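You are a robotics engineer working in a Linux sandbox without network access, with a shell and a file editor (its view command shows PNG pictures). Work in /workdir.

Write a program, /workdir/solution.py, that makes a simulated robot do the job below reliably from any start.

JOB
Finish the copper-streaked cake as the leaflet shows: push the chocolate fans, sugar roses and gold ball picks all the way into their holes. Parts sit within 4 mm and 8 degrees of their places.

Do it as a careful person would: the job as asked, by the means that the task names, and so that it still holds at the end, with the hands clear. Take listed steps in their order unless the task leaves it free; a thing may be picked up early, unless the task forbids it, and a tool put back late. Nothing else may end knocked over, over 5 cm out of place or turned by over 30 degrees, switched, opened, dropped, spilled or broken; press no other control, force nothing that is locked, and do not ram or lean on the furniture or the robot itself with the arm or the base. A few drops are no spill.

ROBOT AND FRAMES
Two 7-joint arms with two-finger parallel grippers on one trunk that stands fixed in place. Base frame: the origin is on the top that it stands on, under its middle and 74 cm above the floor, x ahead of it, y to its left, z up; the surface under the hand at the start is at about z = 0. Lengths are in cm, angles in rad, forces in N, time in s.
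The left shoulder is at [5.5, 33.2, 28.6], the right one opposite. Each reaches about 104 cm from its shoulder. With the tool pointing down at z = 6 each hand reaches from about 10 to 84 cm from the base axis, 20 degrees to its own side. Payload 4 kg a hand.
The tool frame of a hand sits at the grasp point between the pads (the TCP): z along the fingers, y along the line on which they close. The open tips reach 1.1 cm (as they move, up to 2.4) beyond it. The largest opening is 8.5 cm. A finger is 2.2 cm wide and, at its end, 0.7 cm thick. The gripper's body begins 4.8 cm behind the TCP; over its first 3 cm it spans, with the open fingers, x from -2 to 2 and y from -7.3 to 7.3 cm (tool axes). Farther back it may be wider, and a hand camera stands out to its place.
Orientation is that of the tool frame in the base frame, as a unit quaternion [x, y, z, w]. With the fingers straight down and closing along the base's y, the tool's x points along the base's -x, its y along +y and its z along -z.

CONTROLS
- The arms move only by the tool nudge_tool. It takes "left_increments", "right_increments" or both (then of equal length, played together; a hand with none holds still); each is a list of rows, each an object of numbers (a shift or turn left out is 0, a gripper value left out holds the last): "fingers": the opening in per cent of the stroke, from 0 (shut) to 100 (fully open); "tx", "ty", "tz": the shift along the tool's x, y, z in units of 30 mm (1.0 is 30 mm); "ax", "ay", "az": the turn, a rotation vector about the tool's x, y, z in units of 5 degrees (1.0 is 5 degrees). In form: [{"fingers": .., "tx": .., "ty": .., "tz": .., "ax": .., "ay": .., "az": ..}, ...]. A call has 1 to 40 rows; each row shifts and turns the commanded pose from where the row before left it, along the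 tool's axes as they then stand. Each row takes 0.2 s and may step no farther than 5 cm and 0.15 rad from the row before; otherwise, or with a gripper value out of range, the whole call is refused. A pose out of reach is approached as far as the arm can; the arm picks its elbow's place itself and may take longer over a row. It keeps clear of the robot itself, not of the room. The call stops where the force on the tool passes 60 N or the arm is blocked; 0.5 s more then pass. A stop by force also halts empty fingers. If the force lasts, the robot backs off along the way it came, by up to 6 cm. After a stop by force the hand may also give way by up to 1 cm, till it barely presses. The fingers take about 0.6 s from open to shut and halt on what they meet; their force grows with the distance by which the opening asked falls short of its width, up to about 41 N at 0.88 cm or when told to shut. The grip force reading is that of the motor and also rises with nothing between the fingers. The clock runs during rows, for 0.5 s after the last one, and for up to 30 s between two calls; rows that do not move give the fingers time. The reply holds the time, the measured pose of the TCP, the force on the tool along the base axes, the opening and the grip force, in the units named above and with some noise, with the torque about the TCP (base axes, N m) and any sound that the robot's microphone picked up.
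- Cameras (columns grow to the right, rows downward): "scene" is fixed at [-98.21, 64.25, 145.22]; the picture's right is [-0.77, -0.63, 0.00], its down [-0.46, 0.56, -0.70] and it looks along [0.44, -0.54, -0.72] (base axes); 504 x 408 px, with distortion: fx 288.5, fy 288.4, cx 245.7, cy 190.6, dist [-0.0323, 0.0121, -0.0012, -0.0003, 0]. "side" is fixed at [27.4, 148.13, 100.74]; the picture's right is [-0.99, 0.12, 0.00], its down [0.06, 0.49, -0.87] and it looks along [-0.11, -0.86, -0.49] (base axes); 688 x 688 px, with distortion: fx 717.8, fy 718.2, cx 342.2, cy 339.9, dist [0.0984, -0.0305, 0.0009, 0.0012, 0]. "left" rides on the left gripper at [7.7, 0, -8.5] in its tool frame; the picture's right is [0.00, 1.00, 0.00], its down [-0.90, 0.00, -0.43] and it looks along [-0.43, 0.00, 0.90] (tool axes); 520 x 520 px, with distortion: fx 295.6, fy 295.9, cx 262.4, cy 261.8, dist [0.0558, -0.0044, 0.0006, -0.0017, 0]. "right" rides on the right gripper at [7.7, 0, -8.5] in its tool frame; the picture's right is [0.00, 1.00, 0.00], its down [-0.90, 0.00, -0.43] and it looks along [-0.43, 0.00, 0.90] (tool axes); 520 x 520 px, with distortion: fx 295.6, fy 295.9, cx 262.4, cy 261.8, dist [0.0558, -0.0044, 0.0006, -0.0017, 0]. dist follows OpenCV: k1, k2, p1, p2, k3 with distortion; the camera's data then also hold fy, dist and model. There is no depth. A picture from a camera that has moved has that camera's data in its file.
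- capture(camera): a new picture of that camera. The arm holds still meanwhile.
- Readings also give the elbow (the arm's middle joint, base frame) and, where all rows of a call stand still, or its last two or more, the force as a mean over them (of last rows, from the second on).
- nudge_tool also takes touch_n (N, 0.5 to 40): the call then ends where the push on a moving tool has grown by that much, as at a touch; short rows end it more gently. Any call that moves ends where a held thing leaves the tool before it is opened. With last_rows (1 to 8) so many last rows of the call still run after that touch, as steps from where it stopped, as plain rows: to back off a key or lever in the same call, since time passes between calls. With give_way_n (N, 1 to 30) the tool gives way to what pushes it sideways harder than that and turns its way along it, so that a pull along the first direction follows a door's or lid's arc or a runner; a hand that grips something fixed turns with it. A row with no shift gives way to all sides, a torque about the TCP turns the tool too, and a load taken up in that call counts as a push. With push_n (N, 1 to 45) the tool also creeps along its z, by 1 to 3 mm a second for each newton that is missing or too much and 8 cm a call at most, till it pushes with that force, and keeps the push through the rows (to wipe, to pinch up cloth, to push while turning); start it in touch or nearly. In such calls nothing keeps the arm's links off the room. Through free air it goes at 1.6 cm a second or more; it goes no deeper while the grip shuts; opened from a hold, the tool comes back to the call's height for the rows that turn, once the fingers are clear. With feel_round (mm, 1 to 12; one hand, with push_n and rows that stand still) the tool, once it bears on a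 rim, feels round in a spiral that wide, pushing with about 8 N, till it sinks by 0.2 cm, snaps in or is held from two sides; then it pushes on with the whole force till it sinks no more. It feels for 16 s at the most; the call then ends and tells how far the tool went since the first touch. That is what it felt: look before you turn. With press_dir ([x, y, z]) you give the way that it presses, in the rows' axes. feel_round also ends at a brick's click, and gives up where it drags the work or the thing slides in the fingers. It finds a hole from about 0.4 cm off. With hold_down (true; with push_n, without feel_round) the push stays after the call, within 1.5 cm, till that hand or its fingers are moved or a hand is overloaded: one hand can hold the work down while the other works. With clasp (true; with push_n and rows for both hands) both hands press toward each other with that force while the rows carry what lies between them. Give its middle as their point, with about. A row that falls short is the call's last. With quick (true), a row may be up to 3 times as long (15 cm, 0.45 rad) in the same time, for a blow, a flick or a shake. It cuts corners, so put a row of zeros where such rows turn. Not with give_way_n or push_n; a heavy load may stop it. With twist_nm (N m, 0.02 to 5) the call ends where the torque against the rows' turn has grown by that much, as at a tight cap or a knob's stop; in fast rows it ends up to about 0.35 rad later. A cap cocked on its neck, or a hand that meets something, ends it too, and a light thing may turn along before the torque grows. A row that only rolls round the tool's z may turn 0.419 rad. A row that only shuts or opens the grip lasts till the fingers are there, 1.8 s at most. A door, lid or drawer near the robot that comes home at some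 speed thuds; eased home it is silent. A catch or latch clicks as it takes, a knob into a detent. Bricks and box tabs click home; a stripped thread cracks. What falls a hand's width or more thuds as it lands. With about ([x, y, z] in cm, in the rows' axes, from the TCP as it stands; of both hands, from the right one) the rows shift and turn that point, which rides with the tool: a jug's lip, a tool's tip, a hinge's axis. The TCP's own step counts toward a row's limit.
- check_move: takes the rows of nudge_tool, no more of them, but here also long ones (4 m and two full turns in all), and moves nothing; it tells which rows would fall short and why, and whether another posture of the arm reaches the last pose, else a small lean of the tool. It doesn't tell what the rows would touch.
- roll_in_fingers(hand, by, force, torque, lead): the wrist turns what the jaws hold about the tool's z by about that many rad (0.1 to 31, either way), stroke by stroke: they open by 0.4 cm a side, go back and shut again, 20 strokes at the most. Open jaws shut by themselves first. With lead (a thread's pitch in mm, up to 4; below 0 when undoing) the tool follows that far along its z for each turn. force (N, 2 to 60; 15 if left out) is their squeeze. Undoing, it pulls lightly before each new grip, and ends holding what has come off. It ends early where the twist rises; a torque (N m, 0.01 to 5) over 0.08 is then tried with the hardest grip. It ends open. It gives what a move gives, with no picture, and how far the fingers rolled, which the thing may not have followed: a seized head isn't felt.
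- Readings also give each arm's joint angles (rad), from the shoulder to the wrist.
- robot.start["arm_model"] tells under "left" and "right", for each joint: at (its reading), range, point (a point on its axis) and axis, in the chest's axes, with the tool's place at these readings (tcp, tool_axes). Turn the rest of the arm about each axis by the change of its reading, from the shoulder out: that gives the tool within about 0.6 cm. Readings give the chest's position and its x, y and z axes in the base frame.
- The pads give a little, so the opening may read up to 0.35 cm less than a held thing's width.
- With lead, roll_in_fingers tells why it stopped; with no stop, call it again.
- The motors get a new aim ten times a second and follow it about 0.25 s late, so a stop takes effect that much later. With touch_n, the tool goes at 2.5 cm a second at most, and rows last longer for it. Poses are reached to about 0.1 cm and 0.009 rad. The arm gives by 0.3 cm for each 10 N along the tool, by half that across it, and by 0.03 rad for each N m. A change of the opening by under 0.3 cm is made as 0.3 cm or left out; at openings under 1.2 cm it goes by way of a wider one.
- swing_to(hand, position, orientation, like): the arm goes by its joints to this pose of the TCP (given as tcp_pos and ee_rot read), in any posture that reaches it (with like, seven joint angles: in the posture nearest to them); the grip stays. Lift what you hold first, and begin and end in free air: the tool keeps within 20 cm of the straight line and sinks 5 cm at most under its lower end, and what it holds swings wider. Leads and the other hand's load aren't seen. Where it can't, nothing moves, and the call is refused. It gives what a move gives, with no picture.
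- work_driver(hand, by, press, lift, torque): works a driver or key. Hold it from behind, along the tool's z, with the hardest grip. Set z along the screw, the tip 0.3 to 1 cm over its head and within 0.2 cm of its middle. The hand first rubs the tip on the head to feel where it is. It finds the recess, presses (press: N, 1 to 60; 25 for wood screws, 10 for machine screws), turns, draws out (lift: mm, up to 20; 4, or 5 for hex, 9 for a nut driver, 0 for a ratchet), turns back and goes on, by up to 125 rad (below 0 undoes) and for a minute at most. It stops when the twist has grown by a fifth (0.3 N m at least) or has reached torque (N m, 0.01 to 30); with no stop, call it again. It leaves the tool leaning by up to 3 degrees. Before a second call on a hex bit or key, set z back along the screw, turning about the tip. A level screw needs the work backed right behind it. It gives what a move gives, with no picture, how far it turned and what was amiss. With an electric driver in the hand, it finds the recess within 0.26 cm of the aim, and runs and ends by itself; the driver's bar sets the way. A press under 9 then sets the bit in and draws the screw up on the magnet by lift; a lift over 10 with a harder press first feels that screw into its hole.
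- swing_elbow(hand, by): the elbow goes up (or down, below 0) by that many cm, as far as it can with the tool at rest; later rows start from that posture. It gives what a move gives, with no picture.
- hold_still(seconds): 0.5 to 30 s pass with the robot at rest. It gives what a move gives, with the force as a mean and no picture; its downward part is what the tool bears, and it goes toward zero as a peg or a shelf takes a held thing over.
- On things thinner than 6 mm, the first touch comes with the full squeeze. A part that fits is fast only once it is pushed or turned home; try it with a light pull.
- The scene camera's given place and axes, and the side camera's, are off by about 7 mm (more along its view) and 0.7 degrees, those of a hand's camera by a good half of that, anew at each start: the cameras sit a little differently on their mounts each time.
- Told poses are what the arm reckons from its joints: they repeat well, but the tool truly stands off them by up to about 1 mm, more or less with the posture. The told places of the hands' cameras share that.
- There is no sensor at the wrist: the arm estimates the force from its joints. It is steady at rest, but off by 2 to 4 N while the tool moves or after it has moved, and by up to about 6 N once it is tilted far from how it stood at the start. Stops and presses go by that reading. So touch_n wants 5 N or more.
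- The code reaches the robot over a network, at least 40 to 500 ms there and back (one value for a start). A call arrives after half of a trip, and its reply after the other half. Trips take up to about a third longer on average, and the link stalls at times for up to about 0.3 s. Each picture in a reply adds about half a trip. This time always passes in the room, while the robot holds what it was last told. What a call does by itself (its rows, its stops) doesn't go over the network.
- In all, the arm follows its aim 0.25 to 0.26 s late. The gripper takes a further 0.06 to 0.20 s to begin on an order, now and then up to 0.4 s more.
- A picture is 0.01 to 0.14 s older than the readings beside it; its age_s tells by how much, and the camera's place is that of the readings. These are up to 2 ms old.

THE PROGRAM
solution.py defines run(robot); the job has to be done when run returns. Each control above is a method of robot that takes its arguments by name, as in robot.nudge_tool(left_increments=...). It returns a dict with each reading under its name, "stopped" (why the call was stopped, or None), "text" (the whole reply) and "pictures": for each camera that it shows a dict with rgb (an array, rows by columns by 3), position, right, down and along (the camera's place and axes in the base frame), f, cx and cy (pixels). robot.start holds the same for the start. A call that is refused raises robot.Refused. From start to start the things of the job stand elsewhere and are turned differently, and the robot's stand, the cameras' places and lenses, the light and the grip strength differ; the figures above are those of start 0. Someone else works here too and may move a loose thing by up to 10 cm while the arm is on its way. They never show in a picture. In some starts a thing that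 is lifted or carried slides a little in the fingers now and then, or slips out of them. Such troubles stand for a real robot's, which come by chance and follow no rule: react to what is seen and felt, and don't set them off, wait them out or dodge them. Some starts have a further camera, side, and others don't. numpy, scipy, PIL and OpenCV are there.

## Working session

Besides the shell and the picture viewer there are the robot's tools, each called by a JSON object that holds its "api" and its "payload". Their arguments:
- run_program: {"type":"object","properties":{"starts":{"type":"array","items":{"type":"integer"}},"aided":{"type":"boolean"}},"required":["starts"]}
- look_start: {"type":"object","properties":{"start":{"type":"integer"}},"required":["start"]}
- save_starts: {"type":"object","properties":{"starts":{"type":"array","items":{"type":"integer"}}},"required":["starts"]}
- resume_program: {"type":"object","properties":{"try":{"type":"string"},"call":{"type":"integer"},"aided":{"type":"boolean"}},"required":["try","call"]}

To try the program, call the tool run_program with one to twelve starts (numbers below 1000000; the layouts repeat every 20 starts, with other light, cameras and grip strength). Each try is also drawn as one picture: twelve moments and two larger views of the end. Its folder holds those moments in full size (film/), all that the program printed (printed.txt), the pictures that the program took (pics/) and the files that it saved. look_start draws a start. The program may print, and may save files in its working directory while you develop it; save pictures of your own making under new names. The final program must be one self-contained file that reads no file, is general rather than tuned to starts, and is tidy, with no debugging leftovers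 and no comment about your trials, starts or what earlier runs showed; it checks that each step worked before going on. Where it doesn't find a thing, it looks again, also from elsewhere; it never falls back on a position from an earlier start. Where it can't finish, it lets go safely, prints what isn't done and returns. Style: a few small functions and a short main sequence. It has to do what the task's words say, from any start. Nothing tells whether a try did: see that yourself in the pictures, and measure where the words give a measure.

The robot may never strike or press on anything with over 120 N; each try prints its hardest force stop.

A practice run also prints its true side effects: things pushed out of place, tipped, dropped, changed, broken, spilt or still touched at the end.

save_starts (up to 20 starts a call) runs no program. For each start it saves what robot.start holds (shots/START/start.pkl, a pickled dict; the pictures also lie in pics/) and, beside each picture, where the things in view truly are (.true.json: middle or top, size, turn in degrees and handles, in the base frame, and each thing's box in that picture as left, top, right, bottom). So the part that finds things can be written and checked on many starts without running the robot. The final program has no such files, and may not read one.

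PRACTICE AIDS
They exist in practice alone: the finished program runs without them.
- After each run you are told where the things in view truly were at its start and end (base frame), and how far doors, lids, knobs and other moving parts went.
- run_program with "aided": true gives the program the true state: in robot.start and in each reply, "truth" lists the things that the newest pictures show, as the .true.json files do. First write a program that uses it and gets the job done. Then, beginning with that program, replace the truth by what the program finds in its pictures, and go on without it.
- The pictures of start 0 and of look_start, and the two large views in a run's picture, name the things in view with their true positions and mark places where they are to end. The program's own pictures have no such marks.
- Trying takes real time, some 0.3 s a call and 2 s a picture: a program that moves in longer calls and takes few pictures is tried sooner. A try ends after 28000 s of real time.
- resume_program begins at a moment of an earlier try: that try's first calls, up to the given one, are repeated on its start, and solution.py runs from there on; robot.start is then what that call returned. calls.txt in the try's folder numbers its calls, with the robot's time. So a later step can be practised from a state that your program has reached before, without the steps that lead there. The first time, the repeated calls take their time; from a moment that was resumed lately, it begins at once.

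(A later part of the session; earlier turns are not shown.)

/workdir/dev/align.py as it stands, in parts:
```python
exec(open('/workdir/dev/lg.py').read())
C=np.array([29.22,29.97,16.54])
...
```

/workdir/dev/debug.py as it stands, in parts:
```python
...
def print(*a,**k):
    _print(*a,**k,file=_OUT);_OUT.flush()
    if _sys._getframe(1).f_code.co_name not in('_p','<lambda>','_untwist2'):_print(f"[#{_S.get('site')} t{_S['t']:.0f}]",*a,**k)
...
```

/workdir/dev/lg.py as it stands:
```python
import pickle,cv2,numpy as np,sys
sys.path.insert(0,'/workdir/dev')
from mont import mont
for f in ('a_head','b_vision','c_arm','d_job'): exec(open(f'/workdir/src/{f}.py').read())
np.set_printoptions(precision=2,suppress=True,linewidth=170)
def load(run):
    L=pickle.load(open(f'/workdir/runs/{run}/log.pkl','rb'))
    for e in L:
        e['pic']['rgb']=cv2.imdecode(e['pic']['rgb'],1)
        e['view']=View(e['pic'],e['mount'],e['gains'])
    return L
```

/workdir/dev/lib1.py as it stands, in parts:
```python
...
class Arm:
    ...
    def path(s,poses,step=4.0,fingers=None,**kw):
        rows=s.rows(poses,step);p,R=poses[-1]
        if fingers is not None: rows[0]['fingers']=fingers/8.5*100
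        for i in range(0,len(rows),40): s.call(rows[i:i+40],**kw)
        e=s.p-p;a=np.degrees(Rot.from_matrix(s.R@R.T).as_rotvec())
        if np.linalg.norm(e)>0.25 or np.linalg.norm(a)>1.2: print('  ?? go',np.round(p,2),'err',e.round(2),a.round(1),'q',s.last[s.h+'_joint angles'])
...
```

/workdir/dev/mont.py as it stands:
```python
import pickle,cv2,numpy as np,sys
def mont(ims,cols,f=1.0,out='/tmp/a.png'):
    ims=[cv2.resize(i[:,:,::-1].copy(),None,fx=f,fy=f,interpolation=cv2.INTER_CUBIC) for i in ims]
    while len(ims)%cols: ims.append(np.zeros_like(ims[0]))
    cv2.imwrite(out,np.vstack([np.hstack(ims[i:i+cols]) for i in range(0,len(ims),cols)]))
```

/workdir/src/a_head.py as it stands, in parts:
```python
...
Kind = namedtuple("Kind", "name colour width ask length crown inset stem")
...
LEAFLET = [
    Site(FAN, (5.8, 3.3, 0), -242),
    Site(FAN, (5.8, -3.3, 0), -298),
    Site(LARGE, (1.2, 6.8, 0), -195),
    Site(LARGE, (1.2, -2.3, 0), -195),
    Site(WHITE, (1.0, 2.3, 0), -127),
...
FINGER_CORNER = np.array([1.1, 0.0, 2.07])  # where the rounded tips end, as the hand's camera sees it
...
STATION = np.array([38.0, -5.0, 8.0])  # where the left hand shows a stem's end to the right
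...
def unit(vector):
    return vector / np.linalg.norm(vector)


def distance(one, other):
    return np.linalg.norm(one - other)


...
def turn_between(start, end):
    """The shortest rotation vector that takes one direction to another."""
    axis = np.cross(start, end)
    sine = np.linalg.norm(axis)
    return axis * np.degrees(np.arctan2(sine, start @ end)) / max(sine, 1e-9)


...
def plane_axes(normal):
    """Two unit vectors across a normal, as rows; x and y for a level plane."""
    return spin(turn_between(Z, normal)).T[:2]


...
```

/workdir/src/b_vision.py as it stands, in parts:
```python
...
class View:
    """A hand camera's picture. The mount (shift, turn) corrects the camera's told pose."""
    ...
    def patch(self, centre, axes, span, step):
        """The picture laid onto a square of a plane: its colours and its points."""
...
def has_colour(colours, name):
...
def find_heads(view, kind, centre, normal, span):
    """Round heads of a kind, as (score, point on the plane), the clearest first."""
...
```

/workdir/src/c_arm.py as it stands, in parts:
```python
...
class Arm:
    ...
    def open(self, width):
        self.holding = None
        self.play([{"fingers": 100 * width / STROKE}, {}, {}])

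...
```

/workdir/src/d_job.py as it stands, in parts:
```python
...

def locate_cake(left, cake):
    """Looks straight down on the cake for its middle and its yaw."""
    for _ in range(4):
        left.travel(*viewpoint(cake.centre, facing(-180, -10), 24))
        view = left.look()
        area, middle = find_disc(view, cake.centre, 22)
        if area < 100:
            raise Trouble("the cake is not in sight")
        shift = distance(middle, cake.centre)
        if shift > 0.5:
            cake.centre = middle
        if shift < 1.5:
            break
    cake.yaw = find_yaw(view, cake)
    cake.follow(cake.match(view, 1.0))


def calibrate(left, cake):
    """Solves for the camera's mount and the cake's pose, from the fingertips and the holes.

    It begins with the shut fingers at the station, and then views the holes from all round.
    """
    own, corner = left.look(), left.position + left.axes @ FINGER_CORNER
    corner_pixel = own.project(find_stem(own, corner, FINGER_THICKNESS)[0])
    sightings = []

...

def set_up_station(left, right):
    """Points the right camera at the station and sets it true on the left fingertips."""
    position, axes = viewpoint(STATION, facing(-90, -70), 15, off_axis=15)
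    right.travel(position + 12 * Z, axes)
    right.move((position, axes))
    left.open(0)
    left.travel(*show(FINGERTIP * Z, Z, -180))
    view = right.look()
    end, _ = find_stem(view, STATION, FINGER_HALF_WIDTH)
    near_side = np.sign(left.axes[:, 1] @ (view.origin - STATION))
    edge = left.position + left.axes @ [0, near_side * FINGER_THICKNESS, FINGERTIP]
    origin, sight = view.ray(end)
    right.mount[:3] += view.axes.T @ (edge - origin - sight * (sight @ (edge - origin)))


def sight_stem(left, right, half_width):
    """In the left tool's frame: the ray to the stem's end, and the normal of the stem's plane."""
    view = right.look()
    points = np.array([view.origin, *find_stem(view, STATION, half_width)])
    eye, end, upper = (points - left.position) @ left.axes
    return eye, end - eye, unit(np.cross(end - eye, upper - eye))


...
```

View /tmp/a.png

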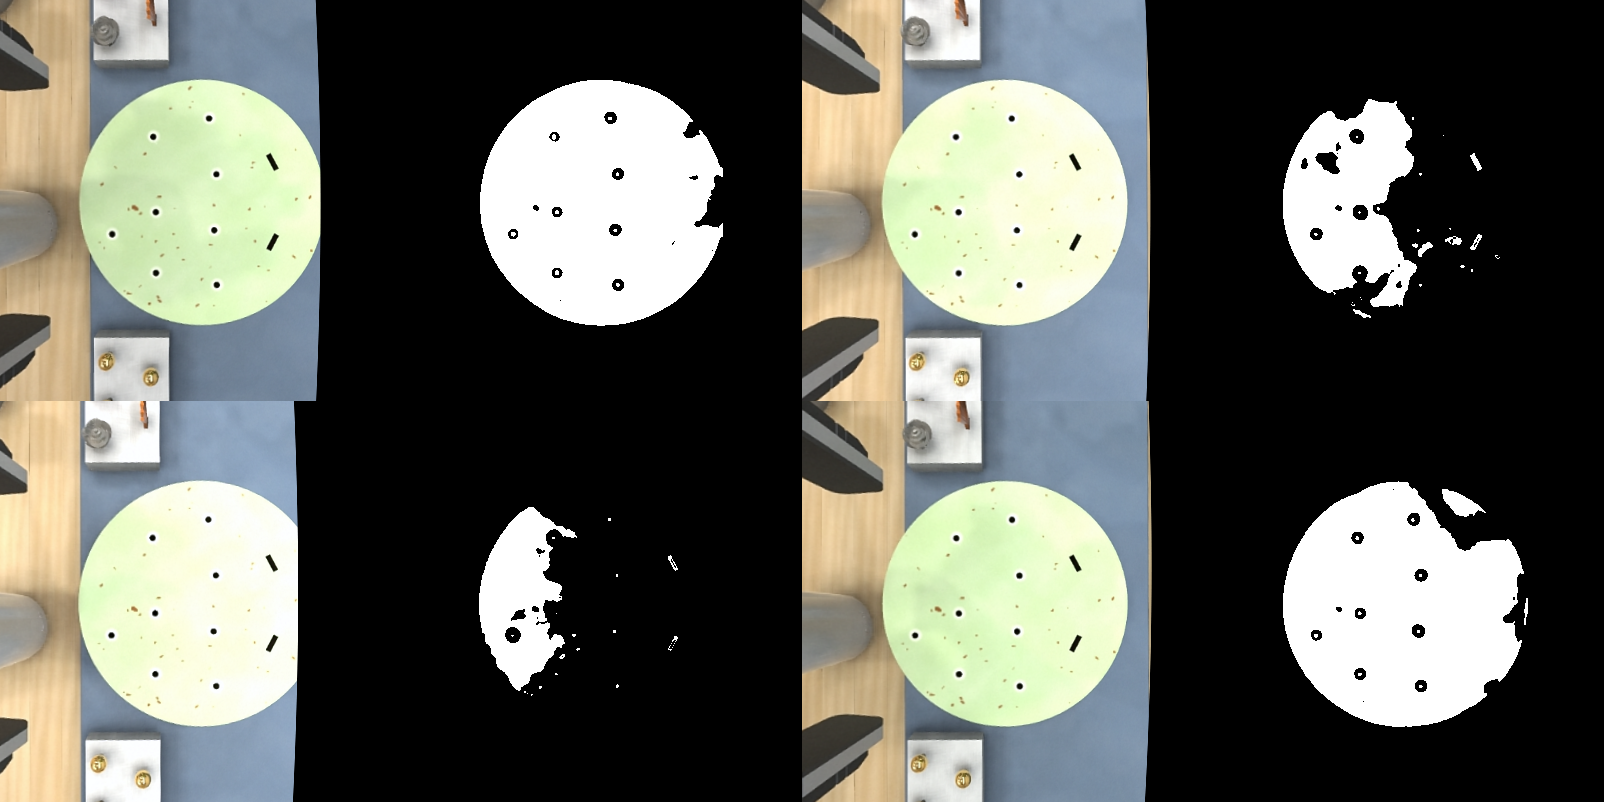

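```bash
cd /workdir; cat > /tmp/t.py <<'E'
exec(open('/workdir/dev/lg.py').read())
L=load('016_start16')
ims=[]
for e in L:
    if e['fn']=='locate_cake':
        v=e['view']
        c,p=v.patch(np.array([29.2,30,16.5]),plane_axes(Z),16,0.1)
        m=has_colour(c,'cake')
        ims.append(np.clip(c,0,255).astype(np.uint8));ims.append(np.dstack([m*255]*3).astype(np.uint8))
ims=ims[8:12]+ims[16:20]
L=load('016_start14')
for e in L:
    print(e['fn'],e['hand'],e['t'],e['gains'])
    if e['fn'] in('calibrate','set_up_station'): ims.append(cv2.resize(e['pic']['rgb'],(321,321),interpolation=cv2.INTER_AREA))
mont(ims[:12],4,1)
print([t for t in L[0]['truth'] if 'cake' in t['name'] or 'turnt' in t['name']])
E
python /tmp/t.py
```

```text
scan left 10.1 1.0
scan left 13.1 1.0
scan left 16.1 1.0
locate_cake left 19.1 [0.94 1.   1.08]
locate_cake left 20.7 [0.94 1.   1.08]
set_up_station right 32.5 1.0
calibrate left 32.5 [0.94 1.   1.08]
scan left 38.3 [0.94 1.   1.08]
scan left 41.3 [0.94 1.   1.08]
scan left 44.3 [0.94 1.   1.08]
locate_cake left 47.3 [0.95 1.   1.09]
set_up_station right 57.0 1.0
calibrate left 57.0 [0.95 1.   1.09]
scan left 63.5 [0.95 1.   1.09]
scan left 66.5 [0.95 1.   1.09]
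scan left 69.5 [0.95 1.   1.09]
locate_cake left 72.8 [0.95 1.   1.09]
locate_cake left 74.6 [0.95 1.   1.09]
set_up_station right 84.4 1.0
calibrate left 84.4 [0.95 1.   1.09]
[{'name': 'copper-streaked cake', 'centre': [29.2, 30.0, 10.4], 'size': [24.4, 24.4, 12.3], 'yaw': -90.0, 'tilt': 0, 'foot_top_z': [4.2, 16.5]}, {'name': 'cake topper leaflet', 'centre': [60.1, -6.6, 13.3], 'size': [42.0, 19.3, 26.5], 'yaw': -88.0, 'tilt': 0, 'foot_top_z': [0.0, 26.5]}, {'name': 'low turntable platter', 'centre': [29.2, 30.0, 3.7], 'handles': [[16.0, 30.0, 3.7]], 'moves': 'turns', 'axis': [0.0, 0.0, 1.0], 'pivot': [29.2, 30.0, 3.7], 'now': -0.0, 'shut_open': [0.0, 360.0]}, {'name': 'cake topper board', 'centre': [31.7, 30.0, 1.7], 'size': [80.0, 33.0, 3.4], 'yaw': -90.0, 'tilt': 0, 'foot_top_z': [0.0, 3.4]}]
```

View /tmp/a.png

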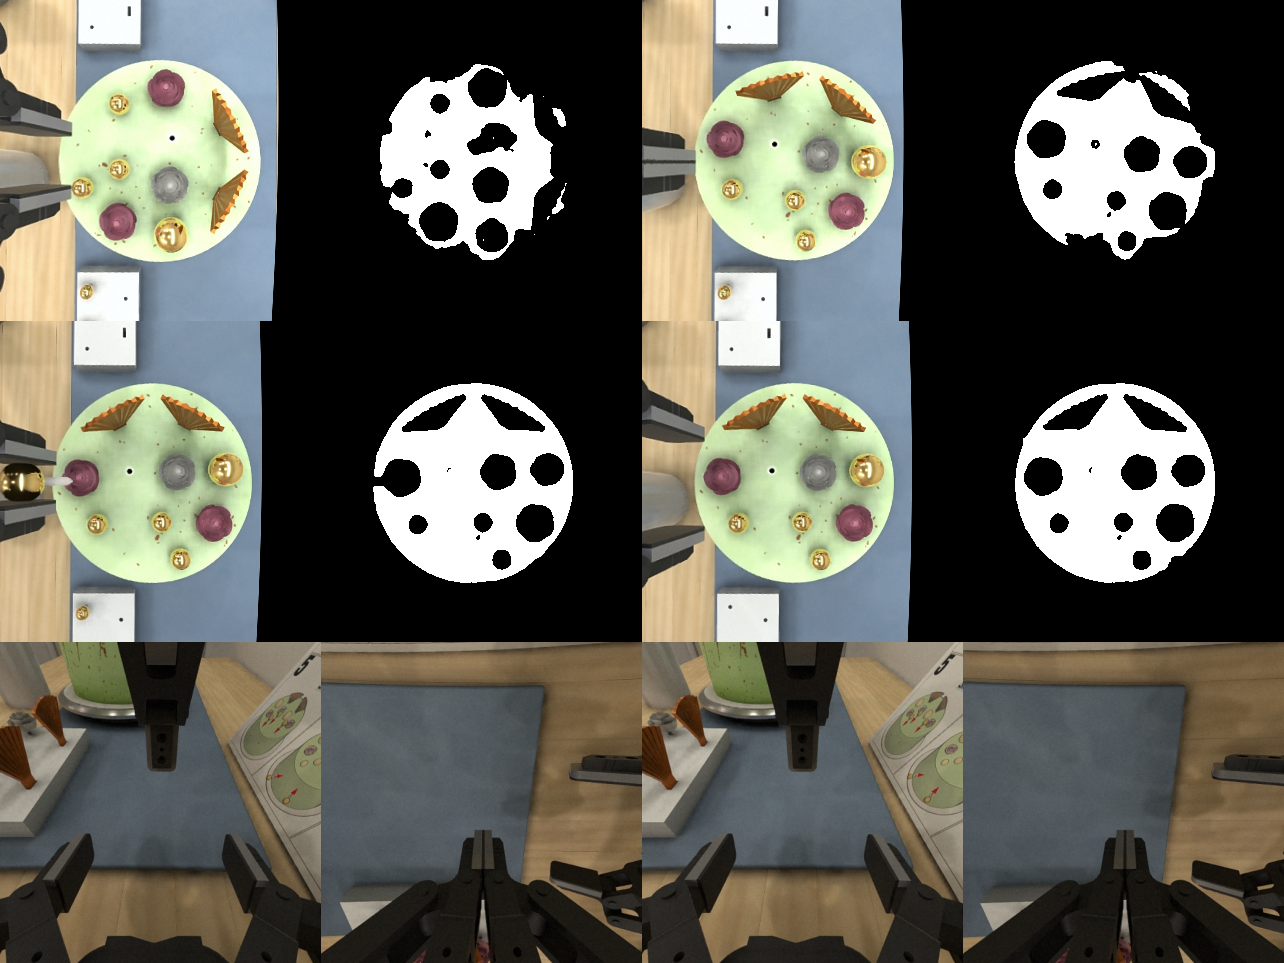

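```bash
cd /workdir; cat > /tmp/t.py <<'E'
exec(open('/workdir/dev/lg.py').read())
ims=[]
for run,sites in (('016_start16',(3,11)),('016_start17',(10,11))):
  L=load(run)
  for s in sites:
    E=[e for e in L if e['fn']=='sight_stem' and e['site']==s]
    n=len(E)
    for e in E[:2]+E[n-7:n-3]:
        v=e['view'];across=unit(np.cross(STATION-v.origin,Z))
        c,p=v.patch(STATION+1.5*Z,np.array([across,-Z]),3.5,0.03)
        ims.append(np.clip(c,0,255).astype(np.uint8))
        P=[t for t in e['truth'] if 'size' in t and 'cake' not in t['name'] and 'turnt' not in t['name']]
        t=min(P,key=lambda t:np.linalg.norm(np.array(t['centre'])-e['p']))
        print(run,s,e['t'],(np.array(t['centre'])-e['p'])@e['R'],t['tilt'])
mont(ims,6,1)
E
python /tmp/t.py
```

```text
016_start16 3 212.5 [0.06 0.07 2.96] 3
016_start16 3 215.8 [0.01 0.07 3.01] 4
016_start16 3 263.8 [0.07 0.02 1.28] 0
016_start16 3 269.2 [-0.03  0.09  1.29] 0
016_start16 3 272.5 [-0.01  0.06  1.27] 0
016_start16 3 277.9 [-0.01  0.05  0.88] 0
016_start16 11 739.6 [0.24 0.02 2.77] 3
016_start16 11 743.3 [0.27 0.06 2.79] 3
016_start16 11 839.6 [ 0.1  -0.02  1.62] 3
016_start16 11 845.4 [ 0.11 -0.02  1.37] 3
016_start16 11 848.9 [ 0.14 -0.    1.32] 4
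016_start16 11 854.7 [0.16 0.01 1.1 ] 4
016_start17 10 547.5 [0.45 0.03 2.46] 3
016_start17 10 551.3 [ 0.47 -0.04  2.52] 2
016_start17 10 634.1 [ 0.29 -0.03  2.08] 2
016_start17 10 639.8 [ 0.29 -0.02  2.07] 3
016_start17 10 643.4 [ 0.31 -0.11  2.05] 3
016_start17 10 649.1 [0.35 0.02 2.03] 3
016_start17 11 686.1 [0.38 0.07 3.04] 2
016_start17 11 689.9 [ 0.41 -0.05  2.79] 3
016_start17 11 789.4 [ 0.28 -0.06  1.58] 1
016_start17 11 795.2 [0.3  0.03 1.43] 1
016_start17 11 798.8 [ 0.26 -0.06  1.45] 1
016_start17 11 804.5 [ 0.27 -0.04  1.45] 1
```

View /tmp/a.png

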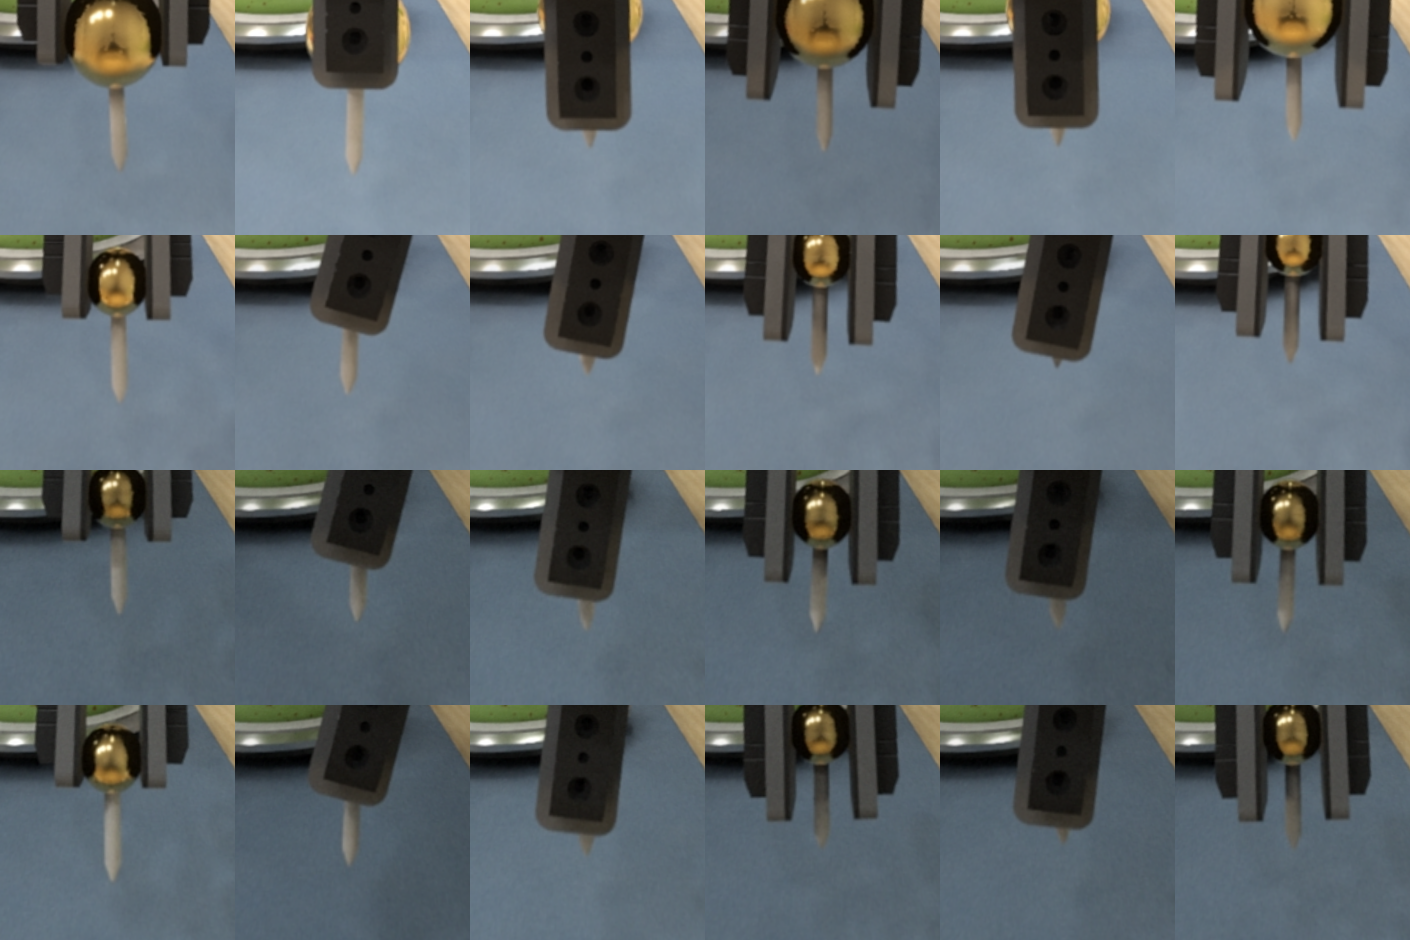

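```bash
cd /workdir; ls runs; cat > /tmp/t.py <<'E'
exec(open('/workdir/dev/lg.py').read())
import glob,os
for run in sorted(os.listdir('runs')):
    f=f'runs/{run}/log.pkl'
    if not os.path.exists(f) or run<'009':continue
    L=pickle.load(open(f,'rb'));prev=None
    for e in L:
        if 'hold' in e and len(e['hold'])>=2:
            tip,way=e['hold'][:2];k=LEAFLET[e['site']].kind
            head=tip-k.length*way
            if prev and prev[0]==e['site']:
                print(run,e['site'],k.name[:6],'dt %.0f'%(e['t']-prev[3]),'head',prev[1],'dhead',head-prev[1],'dtilt',turn_between(prev[2],way)[:2].round(1),'way',way[0].round(2))
            prev=(e['site'],head,way,e['t'])
E
python /tmp/t.py
```

```text
003_start0
004_start0
005_start0
006_start0
007_start0
008_start1
009_start2
009_start3
009_start4
009_start5
009_start6
009_start7
010_start8
011_start0
012_start10
012_start11
012_start7
012_start9
013_start10
014_start10
014_start12
015_start12
016_start12
016_start13
016_start14
016_start15
016_start16
016_start17
011_start0 1 chocol dt 101 head [0.09 0.03 1.39] dhead [-0.24 -0.03  0.37] dtilt [-0.   0.1] way 0.0
011_start0 2 large  dt 17 head [-0.02 -0.02  1.29] dhead [ 0.01 -0.03 -0.24] dtilt [-0.1 -0.2] way -0.0
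011_start0 3 large  dt 16 head [-0.05  0.    1.68] dhead [ 0.    0.01 -0.16] dtilt [ 1.8 -0.1] way -0.02
011_start0 5 pink r dt 27 head [-0.13 -0.02  1.42] dhead [ 0.11  0.02 -0.15] dtilt [-2.2 -5.2] way -0.1
012_start10 10 small  dt 19 head [0.14 0.06 1.57] dhead [-0.04 -0.03  0.12] dtilt [-0.6 -0.1] way 0.24
012_start10 10 small  dt 19 head [0.1  0.02 1.69] dhead [ 0.05 -0.01 -0.05] dtilt [-0.1 -0.8] way 0.23
012_start10 10 small  dt 19 head [0.15 0.01 1.64] dhead [-0.08  0.05 -0.02] dtilt [0.3 0.5] way 0.24
012_start10 10 small  dt 19 head [0.08 0.07 1.62] dhead [ 0.03 -0.04  0.02] dtilt [0.  0.3] way 0.24
012_start10 10 small  dt 19 head [0.1  0.02 1.64] dhead [-0.    0.05 -0.03] dtilt [-0.2  0. ] way 0.24
012_start10 10 small  dt 19 head [0.1  0.07 1.61] dhead [ 0.03 -0.02  0.03] dtilt [ 0.5 -0.8] way 0.23
012_start10 10 small  dt 19 head [0.13 0.05 1.64] dhead [-0.01  0.   -0.  ] dtilt [-0.3  0.4] way 0.23
012_start10 10 small  dt 40 head [0.12 0.05 1.64] dhead [-0.16 -0.02  0.09] dtilt [1.4 0.2] way 0.24
012_start10 10 small  dt 19 head [-0.04  0.03  1.73] dhead [ 0.03  0.03 -0.03] dtilt [ 0.1 -0.3] way 0.23
012_start10 10 small  dt 19 head [-0.01  0.05  1.7 ] dhead [-0.   -0.02  0.13] dtilt [-0.3  0.2] way 0.24
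012_start10 10 small  dt 19 head [-0.02  0.03  1.83] dhead [ 0.02 -0.01 -0.12] dtilt [-0.1 -0.2] way 0.23
012_start10 10 small  dt 18 head [0.   0.02 1.71] dhead [-0.02  0.03 -0.05] dtilt [0.7 0.1] way 0.23
012_start10 10 small  dt 19 head [-0.02  0.05  1.66] dhead [ 0.02 -0.04  0.04] dtilt [-0.4 -0.3] way 0.23
012_start10 10 small  dt 19 head [0.   0.02 1.7 ] dhead [ 0.01  0.06 -0.03] dtilt [0.1 0.2] way 0.23
012_start10 10 small  dt 19 head [0.01 0.08 1.66] dhead [-0.01 -0.02  0.  ] dtilt [ 0.4 -0.1] way 0.23
012_start11 4 white  dt 16 head [0.08 0.06 1.24] dhead [-0.03 -0.01  0.02] dtilt [-0.1  0.2] way -0.0
012_start11 7 small  dt 12 head [0.12 0.08 1.5 ] dhead [-0.09 -0.04 -0.2 ] dtilt [0.5 0.5] way -0.01
012_start11 10 small  dt 18 head [0.05 0.03 1.79] dhead [-0.   -0.02 -0.  ] dtilt [-0.4 -0. ] way 0.23
012_start11 10 small  dt 18 head [0.05 0.01 1.79] dhead [0.01 0.03 0.07] dtilt [ 0.5 -0.2] way 0.23
012_start11 10 small  dt 18 head [0.06 0.04 1.86] dhead [ 0.02 -0.01 -0.05] dtilt [0.5 0. ] way 0.23
012_start11 10 small  dt 18 head [0.08 0.03 1.81] dhead [ 0.   -0.02 -0.58] dtilt [ 0.5 -2.4] way 0.19
012_start11 10 small  dt 18 head [0.08 0.01 1.23] dhead [ 0.01  0.03 -0.2 ] dtilt [ 1.4 -1.5] way 0.16
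012_start11 10 small  dt 18 head [0.09 0.04 1.03] dhead [-0.03 -0.02 -0.03] dtilt [-0.4  0.2] way 0.17
012_start11 10 small  dt 17 head [0.06 0.02 0.99] dhead [ 0.07 -0.01  0.06] dtilt [ 0.1 -0.8] way 0.15
012_start11 10 small  dt 38 head [0.14 0.01 1.05] dhead [-0.01  0.02  0.66] dtilt [0.3 4. ] way 0.22
012_start11 10 small  dt 18 head [0.13 0.03 1.71] dhead [ 0.05  0.04 -0.55] dtilt [ 2.6 -2.1] way 0.19
012_start11 10 small  dt 18 head [0.18 0.06 1.16] dhead [ 0.05 -0.01 -0.21] dtilt [ 0.5 -1. ] way 0.17
012_start11 10 small  dt 18 head [0.23 0.06 0.95] dhead [ 0.1  -0.03 -0.16] dtilt [-0.2 -2.4] way 0.13
012_start11 10 small  dt 18 head [0.32 0.02 0.79] dhead [-0.04 -0.06 -0.04] dtilt [-1.2  1.1] way 0.15
012_start11 10 small  dt 18 head [ 0.28 -0.04  0.76] dhead [0.07 0.1  0.04] dtilt [ 1.9 -1.9] way 0.12
012_start7 5 pink r dt 22 head [-0.13 -0.04  1.44] dhead [ 0.02 -0.05 -0.33] dtilt [-7.6 -1.9] way -0.05
012_start7 5 pink r dt 25 head [-0.11 -0.09  1.11] dhead [0.01 0.01 0.04] dtilt [ 0.2 -2.1] way -0.08
012_start7 5 pink r dt 15 head [-0.09 -0.09  1.15] dhead [ 0.16  0.   -0.38] dtilt [-0.7  0.8] way -0.07
012_start9 1 chocol dt 27 head [-0.04  0.08  1.29] dhead [ 0.01 -0.02 -0.02] dtilt [-0.3 -0. ] way -0.01
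012_start9 2 large  dt 14 head [-0.01  0.04  1.41] dhead [ 0.   -0.02 -0.44] dtilt [ 0.1 -0.8] way -0.02
012_start9 3 large  dt 13 head [-0.02  0.01  1.4 ] dhead [-0.02  0.02 -0.11] dtilt [0.6 0.4] way -0.02
012_start9 3 large  dt 13 head [-0.04  0.03  1.29] dhead [-0.03  0.02 -0.39] dtilt [ 0.4 -0.5] way -0.03
012_start9 5 pink r dt 17 head [-0.24  0.03  1.25] dhead [-0.02  0.05 -0.07] dtilt [ 3.9 -0.1] way -0.01
012_start9 10 small  dt 19 head [0.03 0.01 1.64] dhead [ 0.02  0.03 -0.53] dtilt [ 1.8 -3.2] way 0.18
012_start9 10 small  dt 18 head [0.04 0.04 1.12] dhead [ 0.06 -0.01 -0.17] dtilt [ 0.3 -0.4] way 0.17
012_start9 10 small  dt 18 head [0.11 0.03 0.95] dhead [-0.01  0.02 -0.11] dtilt [-0.4  0. ] way 0.18
012_start9 10 small  dt 19 head [0.1  0.05 0.84] dhead [ 0.01 -0.02  0.  ] dtilt [-0.  -0.3] way 0.17
012_start9 10 small  dt 65 head [0.12 0.02 0.84] dhead [-0.05  0.01  0.77] dtilt [-0.4  3.1] way 0.22
012_start9 10 small  dt 18 head [0.07 0.03 1.62] dhead [-0.02 -0.02 -0.15] dtilt [-0.1 -1. ] way 0.21
012_start9 10 small  dt 18 head [0.05 0.01 1.47] dhead [ 0.04  0.03 -0.38] dtilt [ 1.1 -1.6] way 0.18
014_start10 10 small  dt 19 head [0.02 0.02 1.71] dhead [-0.01  0.09 -0.01] dtilt [0.  0.1] way 0.25
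014_start10 10 small  dt 19 head [0.02 0.11 1.7 ] dhead [-0.01 -0.06  0.01] dtilt [-0.1 -0. ] way 0.24
014_start10 10 small  dt 19 head [0.01 0.05 1.7 ] dhead [ 0.02  0.01 -0.05] dtilt [-0.  -0.4] way 0.24
014_start10 10 small  dt 19 head [0.02 0.07 1.65] dhead [ 0.02 -0.02  0.06] dtilt [0.  0.1] way 0.24
014_start10 10 small  dt 19 head [0.04 0.04 1.71] dhead [-0.03  0.   -0.03] dtilt [-0.3  0.2] way 0.24
014_start10 10 small  dt 19 head [0.01 0.05 1.68] dhead [ 0.01 -0.    0.08] dtilt [ 0.3 -0.1] way 0.24
014_start10 10 small  dt 19 head [0.03 0.04 1.76] dhead [ 0.03  0.   -0.01] dtilt [-0.1  0.1] way 0.24
014_start10 10 small  dt 40 head [0.06 0.04 1.75] dhead [-0.04  0.01 -0.13] dtilt [ 1.1 -1.1] way 0.22
014_start10 10 small  dt 19 head [0.02 0.05 1.62] dhead [-0.05  0.01  0.04] dtilt [0.1 0.5] way 0.23
014_start10 10 small  dt 19 head [-0.03  0.07  1.66] dhead [ 0.02  0.01 -0.02] dtilt [0.  0.2] way 0.24
014_start10 10 small  dt 19 head [-0.01  0.08  1.64] dhead [-0.03  0.01  0.  ] dtilt [0.3 0.1] way 0.24
014_start10 10 small  dt 19 head [-0.04  0.08  1.64] dhead [ 0.06 -0.02 -0.01] dtilt [-0.2 -1. ] way 0.22
014_start10 10 small  dt 19 head [0.03 0.06 1.63] dhead [0.02 0.02 0.02] dtilt [0.1 0.2] way 0.23
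014_start10 10 small  dt 19 head [0.04 0.09 1.65] dhead [-0.02 -0.04 -0.03] dtilt [-0.6 -0.3] way 0.22
014_start10 10 small  dt 19 head [0.03 0.04 1.61] dhead [-0.01  0.01 -0.01] dtilt [0.3 0.7] way 0.23
014_start12 1 chocol dt 24 head [ 0.04 -0.01  1.26] dhead [-0.03  0.04  0.08] dtilt [0.4 0. ] way -0.0
014_start12 9 small  dt 17 head [-0.11  0.02  1.89] dhead [ 0.03 -0.04 -0.12] dtilt [-0.5  0.2] way 0.02
014_start12 10 small  dt 19 head [0.02 0.05 1.88] dhead [0.08 0.07 0.01] dtilt [0.2 0.5] way 0.21
014_start12 10 small  dt 18 head [0.1  0.12 1.89] dhead [ 0.01  0.01 -0.05] dtilt [-0.5 -0.3] way 0.21
014_start12 10 small  dt 18 head [0.11 0.14 1.84] dhead [ 0.01 -0.03 -0.03] dtilt [-0.3 -0.7] way 0.19
014_start12 10 small  dt 18 head [0.12 0.11 1.81] dhead [-0.06 -0.03  0.05] dtilt [-0.2  0.5] way 0.2
014_start12 10 small  dt 19 head [0.06 0.07 1.87] dhead [-0.01  0.03 -0.04] dtilt [0.7 0. ] way 0.2
014_start12 10 small  dt 19 head [0.05 0.1  1.83] dhead [0.03 0.03 0.03] dtilt [-0.   0.3] way 0.21
014_start12 10 small  dt 18 head [0.07 0.14 1.85] dhead [-0.01 -0.    0.  ] dtilt [-0.1 -0.1] way 0.21
014_start12 10 small  dt 40 head [0.07 0.14 1.85] dhead [-0.02 -0.03 -0.17] dtilt [3.1 1. ] way 0.23
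014_start12 10 small  dt 19 head [0.04 0.11 1.68] dhead [-0.01  0.03 -0.03] dtilt [ 0.2 -0.2] way 0.22
014_start12 10 small  dt 19 head [0.03 0.14 1.65] dhead [-0.02 -0.01  0.03] dtilt [-0.1  0.5] way 0.23
014_start12 10 small  dt 19 head [0.02 0.13 1.68] dhead [ 0.05 -0.01  0.06] dtilt [ 0.2 -0.3] way 0.22
014_start12 10 small  dt 20 head [0.06 0.12 1.74] dhead [-0.03  0.01 -0.02] dtilt [-0.4  0.1] way 0.23
014_start12 10 small  dt 19 head [0.04 0.14 1.72] dhead [ 0.01 -0.03  0.04] dtilt [0.1 0.1] way 0.23
014_start12 10 small  dt 19 head [0.04 0.1  1.76] dhead [ 0.02  0.03 -0.09] dtilt [-0.2 -0.5] way 0.22
014_start12 10 small  dt 19 head [0.06 0.13 1.67] dhead [ 0.02 -0.03  0.02] dtilt [-0.3  0.2] way 0.22
016_start13 0 chocol dt 14 head [-0.15  0.03  1.49] dhead [ 0.01 -0.02  0.57] dtilt [0.  0.3] way -0.01
016_start13 0 chocol dt 14 head [-0.14  0.01  2.07] dhead [-0.03 -0.    0.24] dtilt [ 0.1 -0.1] way -0.01
016_start13 2 large  dt 13 head [0.07 0.02 1.31] dhead [-0.06 -0.02 -0.24] dtilt [-0.4  0.6] way -0.01
016_start13 6 pink r dt 11 head [-0.25  0.03  1.41] dhead [ 0.09 -0.   -0.13] dtilt [3.2 0.4] way -0.07
016_start13 11 small  dt 31 head [-0.14  0.02  1.65] dhead [-0.03 -0.03 -0.23] dtilt [-0.1 -1.2] way 0.22
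016_start15 2 large  dt 13 head [0.01 0.02 1.55] dhead [-0.01 -0.02 -0.46] dtilt [ 0.1 -0.2] way 0.0
016_start15 10 small  dt 34 head [-0.1   0.03  1.76] dhead [ 0.07 -0.02 -0.39] dtilt [ 0.1 -1.8] way 0.22
016_start15 10 small  dt 30 head [-0.03  0.02  1.37] dhead [-0.06 -0.04 -0.58] dtilt [ 2.1 -4.9] way 0.13
016_start15 11 small  dt 26 head [-0.06  0.04  1.73] dhead [-0.04 -0.02 -0.14] dtilt [ 1.3 -2. ] way 0.2
016_start16 3 large  dt 13 head [0.06 0.03 1.57] dhead [ 0.01 -0.02 -0.41] dtilt [0.1 0.2] way -0.02
016_start16 3 large  dt 13 head [0.08 0.01 1.16] dhead [-0.07  0.03 -0.63] dtilt [0.7 0.1] way -0.02
016_start16 10 small  dt 38 head [-0.1 -0.   1.6] dhead [ 0.    0.05 -0.47] dtilt [ 1.2 -2.9] way 0.19
016_start16 10 small  dt 32 head [-0.1   0.04  1.13] dhead [-0.03 -0.04 -0.33] dtilt [-0.5 -0.9] way 0.18
016_start16 11 small  dt 28 head [-0.05  0.02  1.45] dhead [ 0.05  0.02 -0.26] dtilt [-0.1 -1.8] way 0.18
016_start16 11 small  dt 29 head [0.   0.04 1.19] dhead [-0.02 -0.05 -0.15] dtilt [-0.4 -0.1] way 0.18
016_start17 0 chocol dt 14 head [ 0.07 -0.01  1.35] dhead [ 0.03 -0.01  0.39] dtilt [-0.  -0.1] way -0.0
016_start17 2 large  dt 17 head [ 0.07 -0.03  1.52] dhead [-0.05  0.01 -0.28] dtilt [-0.3  0.4] way -0.01
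016_start17 9 small  dt 13 head [0.01 0.03 1.28] dhead [ 0.08 -0.07 -0.39] dtilt [-0.7 -1.7] way 0.02
016_start17 9 small  dt 13 head [ 0.1  -0.04  0.89] dhead [-0.01  0.06 -0.23] dtilt [ 1.  -0.5] way 0.01
016_start17 10 small  dt 34 head [0.05 0.02 1.17] dhead [ 0.14 -0.01 -0.33] dtilt [ 0.5 -4.8] way 0.15
016_start17 11 small  dt 33 head [ 0.05 -0.02  1.51] dhead [ 0.05  0.05 -0.07] dtilt [ 0.6 -0.4] way 0.2
016_start17 11 small  dt 29 head [0.11 0.03 1.44] dhead [-0.03  0.02 -0.61] dtilt [ 2.2 -4.9] way 0.12
```

```bash
cd /workdir; cat > /tmp/t.py <<'E'
exec(open('/workdir/dev/lg.py').read())
ims=[]
for run,sites in (('016_start16',(0,3,4,5,7,11)),('016_start17',(0,2,4,5,9,10))):
  L=load(run)
  for s in sites:
    E=[e for e in L if e['hand']=='left' and e['site']==s and e['fn'] in('measure','approach','insert')]
    for e in (E[0],E[2] if s>9 else E[1]):
        ims.append(e['pic']['rgb'][200:420,202:322])
mont(ims,12,1.1*1.2)
E
python /tmp/t.py
```

```text
(no output)
```

View /tmp/a.png

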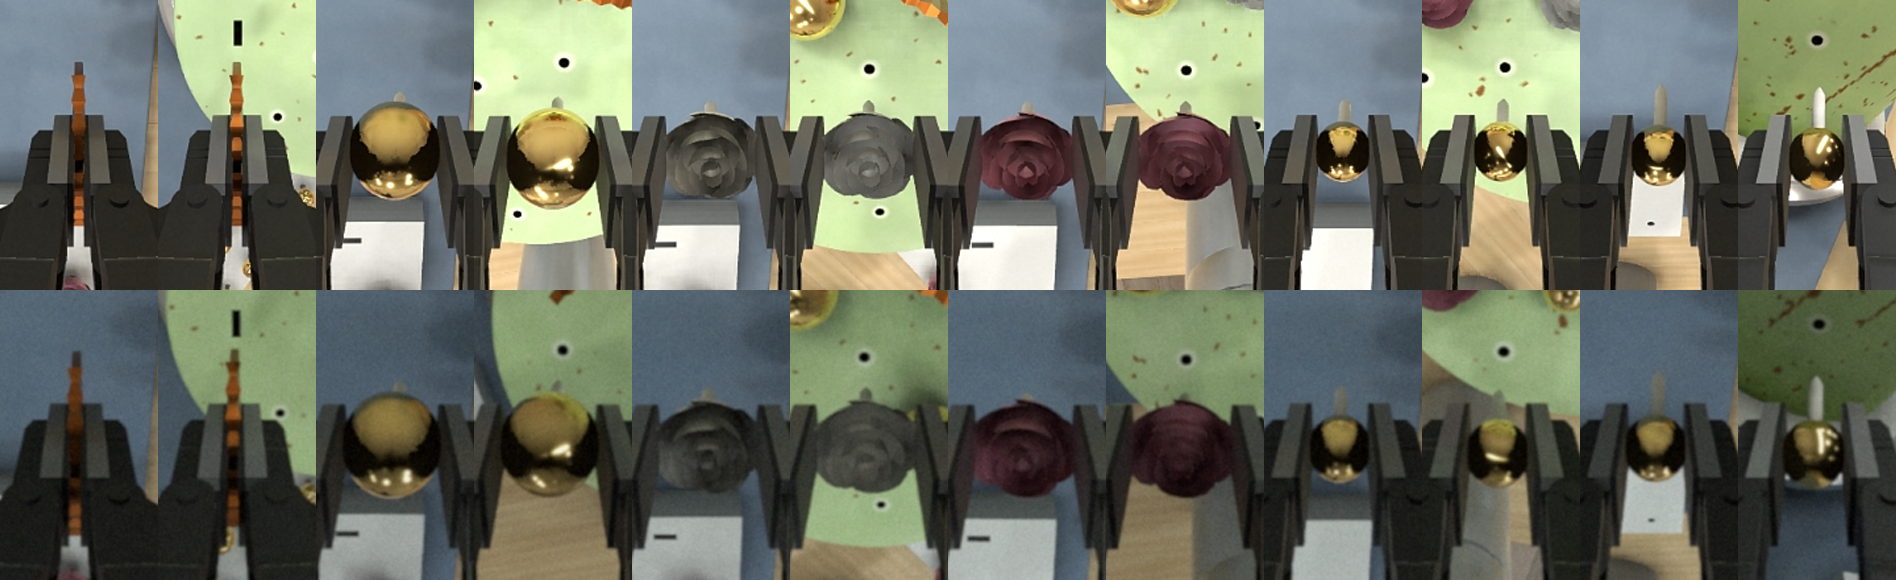

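```bash
cd /workdir; cat > /tmp/t.py <<'E'
exec(open('/workdir/dev/lg.py').read())
ims=[]
for run in ('016_start14','016_start12','016_start13','016_start15','016_start16','016_start17'):
  L=load(run)
  e=[e for e in L if e['fn']=='calibrate'][0]
  view=e['view'];guess=e['p']+e['R']@FINGER_CORNER
  step = 0.025
  across = unit(np.cross(guess - view.origin, Z))
  colours, points = view.patch(guess + 0.2 * Z, np.array([across, Z]), 2.6, step)
  warmth = cv2.GaussianBlur(colours[..., 0] - colours[..., 2], (0, 0), 1.5)
  board = np.median(warmth[:25])
  solid = warmth > board + 0.13 * np.median(colours[:25, :, 1])
  print(run,e['gains'],board,np.median(colours[:25],axis=(0,1)),np.median(colours[120:140,95:115],axis=(0,1)),solid.sum(1)[90:190:8]*step/2)
  ims+=[np.clip(colours*1.5,0,255).astype(np.uint8),np.dstack([solid*255]*3).astype(np.uint8)]
mont(ims,6,1)
E
python /tmp/t.py
```

```text
016_start14 [0.94 1.   1.08] -23.95031 [ 77.92  89.94 102.45] [53.63 55.32 52.67] [0.   0.   0.   0.   0.5  0.55 0.55 0.58 0.68 1.14 1.24 1.3  1.33]
016_start12 [0.96 1.   1.03] -24.872622 [ 84.42  96.09 109.98] [57.14 57.81 55.52] [0.   0.58 0.6  0.6  0.6  0.62 1.12 1.21 1.26 1.26 1.26 1.25 1.26]
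016_start13 [0.99 1.   1.09] -35.788383 [116.94 134.76 153.86] [81.53 82.02 80.31] [0.   0.   0.6  0.6  0.61 0.6  0.86 1.15 1.23 1.26 1.26 1.26 1.3 ]
016_start15 [1.06 1.   1.01] -24.18208 [74.28 85.98 98.63] [51.67 52.41 50.04] [0.54 0.61 0.61 0.61 0.61 1.11 1.23 1.31 1.38 1.41 1.44 1.46 1.49]
016_start16 [0.99 1.   1.02] -35.346775 [122.46 140.28 158.35] [90.22 90.4  85.89] [0.56 0.56 0.95 1.1  1.21 1.26 1.29 1.31 1.35 1.38 1.4  1.43 1.45]
016_start17 [1.04 1.   1.03] -29.181398 [ 82.04  95.21 111.55] [54.62 54.8  52.33] [0.62 0.65 1.14 1.21 1.28 1.33 1.35 1.38 1.41 1.44 1.45 1.48 1.51]
```

View /tmp/a.png

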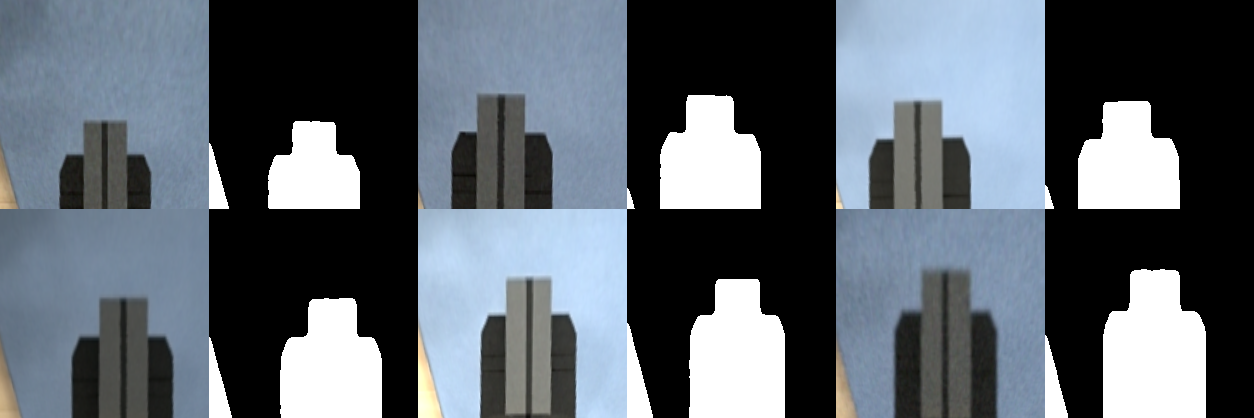

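```bash
cd /workdir; cp -r src /tmp/src_v2; cat > /tmp/t.py <<'E'
exec(open('/workdir/dev/lg.py').read())
import os,time
_h=has_colour
def has_colour(colours,name):
    m=_h(colours,name)
    if name=='cake': m=m|(cv2.GaussianBlur(colours[...,1],(0,0),1.0)>243)
    return m
CAKE=Kind('cake','cake',20.0,0,0,0,0,0)
C=np.array([29.22,29.97,16.54])
for run in sorted(os.listdir('runs')):
    if not os.path.exists(f'runs/{run}/log.pkl') or run<'012':continue
    L=load(run);out=[];mount=L[-1]['mount'] if L[-1]['hand']=='left' else np.zeros(6)
    g=[e['gains'] for e in L if e['hand']=='left'][-1]
    for e in L:
        if e['fn'] in('locate_cake',):
          r=[]
          for k in (1,1.4):
            pic=dict(e['pic'],rgb=np.clip(e['pic']['rgb']*float(k),0,255).astype(np.uint8))
            v=View(pic,mount,g);t=time.time()
            f=find_heads(v,CAKE,np.r_[v.origin[:2],16.54],Z,30)
            r.append('%.2f(%.2f,%d)'%(distance(f[0][1],C),f[0][0],len(f)) if f else 'none')
          out.append('/'.join(r))
    print(run,*out[:7],'%.2f'%(time.time()-t))
    out=[]
    for e in [e for e in L if e['fn']=='scan'][:6]:
            v=View(e['pic'],mount,g)
            f=find_heads(v,CAKE,np.r_[v.origin[:2],16.54],Z,30)
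            out.append('%.2f(%.2f)'%(distance(f[0][1],C),f[0][0]) if f else 'none')
    print('    scan',*out)
E
python /tmp/t.py
```

```text
012_start10 0.21(0.83,1)/0.20(0.83,1) 0.35(0.81,1)/0.35(0.82,1) 0.19(0.61,1)/0.19(0.62,1) 0.46(0.65,1)/0.46(0.65,1) 0.09
    scan none 0.19(0.40) none none none none
012_start11 0.06(0.81,1)/0.05(0.79,1) 0.20(0.82,1)/0.21(0.75,1) 0.05(0.60,1)/0.05(0.59,1) 0.37(0.64,1)/0.35(0.62,1) 0.07
    scan none 0.07(0.38) none none none none
012_start7 0.19(0.81,1)/0.20(0.78,1) 0.41(0.81,1)/0.41(0.80,1) 0.29(0.60,1)/0.28(0.60,1) 0.45(0.64,1)/0.45(0.63,1) 0.45(0.63,1)/0.45(0.62,1) 0.22(0.60,1)/0.23(0.59,1) 0.07
    scan none 0.16(0.36) none
012_start9 0.14(0.79,1)/0.14(0.79,1) 0.43(0.80,1)/0.43(0.81,1) 0.35(0.61,1)/0.35(0.61,1) 0.50(0.64,1)/0.50(0.64,1) 0.52(0.62,1)/0.52(0.62,1) 0.33(0.60,1)/0.33(0.61,1) 0.07
    scan none 0.15(0.34) none none none none
014_start10 0.17(0.82,1)/0.17(0.82,1) 0.32(0.81,1)/0.32(0.82,1) 0.17(0.61,1)/0.16(0.61,1) 0.49(0.65,1)/0.49(0.65,1) 0.07
    scan none 0.19(0.40) none none none none
014_start12 0.11(0.79,1)/0.16(0.79,1) 0.41(0.82,1)/0.41(0.82,1) 0.43(0.60,1)/0.43(0.60,1) 0.73(0.62,1)/0.72(0.61,1) 0.60(0.60,1)/0.60(0.60,1) 0.36(0.60,1)/0.37(0.60,1) 0.07
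    scan none 0.04(0.34) none none none none
016_start12 0.16(0.80,1)/0.16(0.80,1) 0.42(0.81,1)/0.42(0.82,1) 0.39(0.59,1)/0.40(0.59,1) 0.70(0.62,1)/0.70(0.63,1) 0.70(0.60,1)/0.70(0.60,1) 0.34(0.59,1)/0.34(0.60,1) 0.07
    scan none 0.01(0.34) none
016_start13 0.16(0.80,1)/0.14(0.76,1) 0.12(0.81,1)/0.11(0.77,1) 0.10(0.59,1)/0.12(0.58,1) 0.31(0.62,1)/0.31(0.60,1) 0.33(0.60,1)/0.29(0.57,1) 0.09(0.60,1)/0.09(0.57,1) 0.07
    scan none 0.17(0.33) none
016_start14 0.13(0.81,1)/0.13(0.81,1) 0.11(0.82,1)/0.11(0.82,1) 0.08(0.81,1)/0.08(0.82,1) 0.10(0.56,1)/0.10(0.56,1) 0.14(0.81,1)/0.14(0.81,1) 0.07
    scan none 0.15(0.40) none none 0.13(0.51) none
016_start15 0.04(0.80,1)/0.04(0.81,1) 0.23(0.81,1)/0.23(0.81,1) 0.15(0.58,1)/0.15(0.59,1) 0.51(0.64,1)/0.52(0.64,1) 0.45(0.61,1)/0.46(0.61,1) 0.18(0.58,1)/0.19(0.59,1) 0.07
    scan none 0.05(0.35) none
016_start16 0.06(0.82,1)/0.08(0.76,1) 0.21(0.80,1)/0.25(0.66,1) 0.38(0.71,1)/0.36(0.56,1) 0.24(0.82,1)/0.25(0.73,1) 0.10(0.62,1)/0.13(0.51,1) 0.52(0.68,1)/0.55(0.59,1) 0.63(0.64,1)/0.64(0.55,1) 0.07
    scan none 0.07(0.38) none none 0.29(0.69) none
016_start17 0.16(0.82,1)/0.16(0.82,1) 0.40(0.82,1)/0.40(0.82,1) 0.32(0.58,1)/0.32(0.58,1) 0.66(0.63,1)/0.67(0.63,1) 0.49(0.65,1)/0.49(0.65,1) 0.42(0.59,1)/0.43(0.59,1) 0.07
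    scan none 0.12(0.35) none
```

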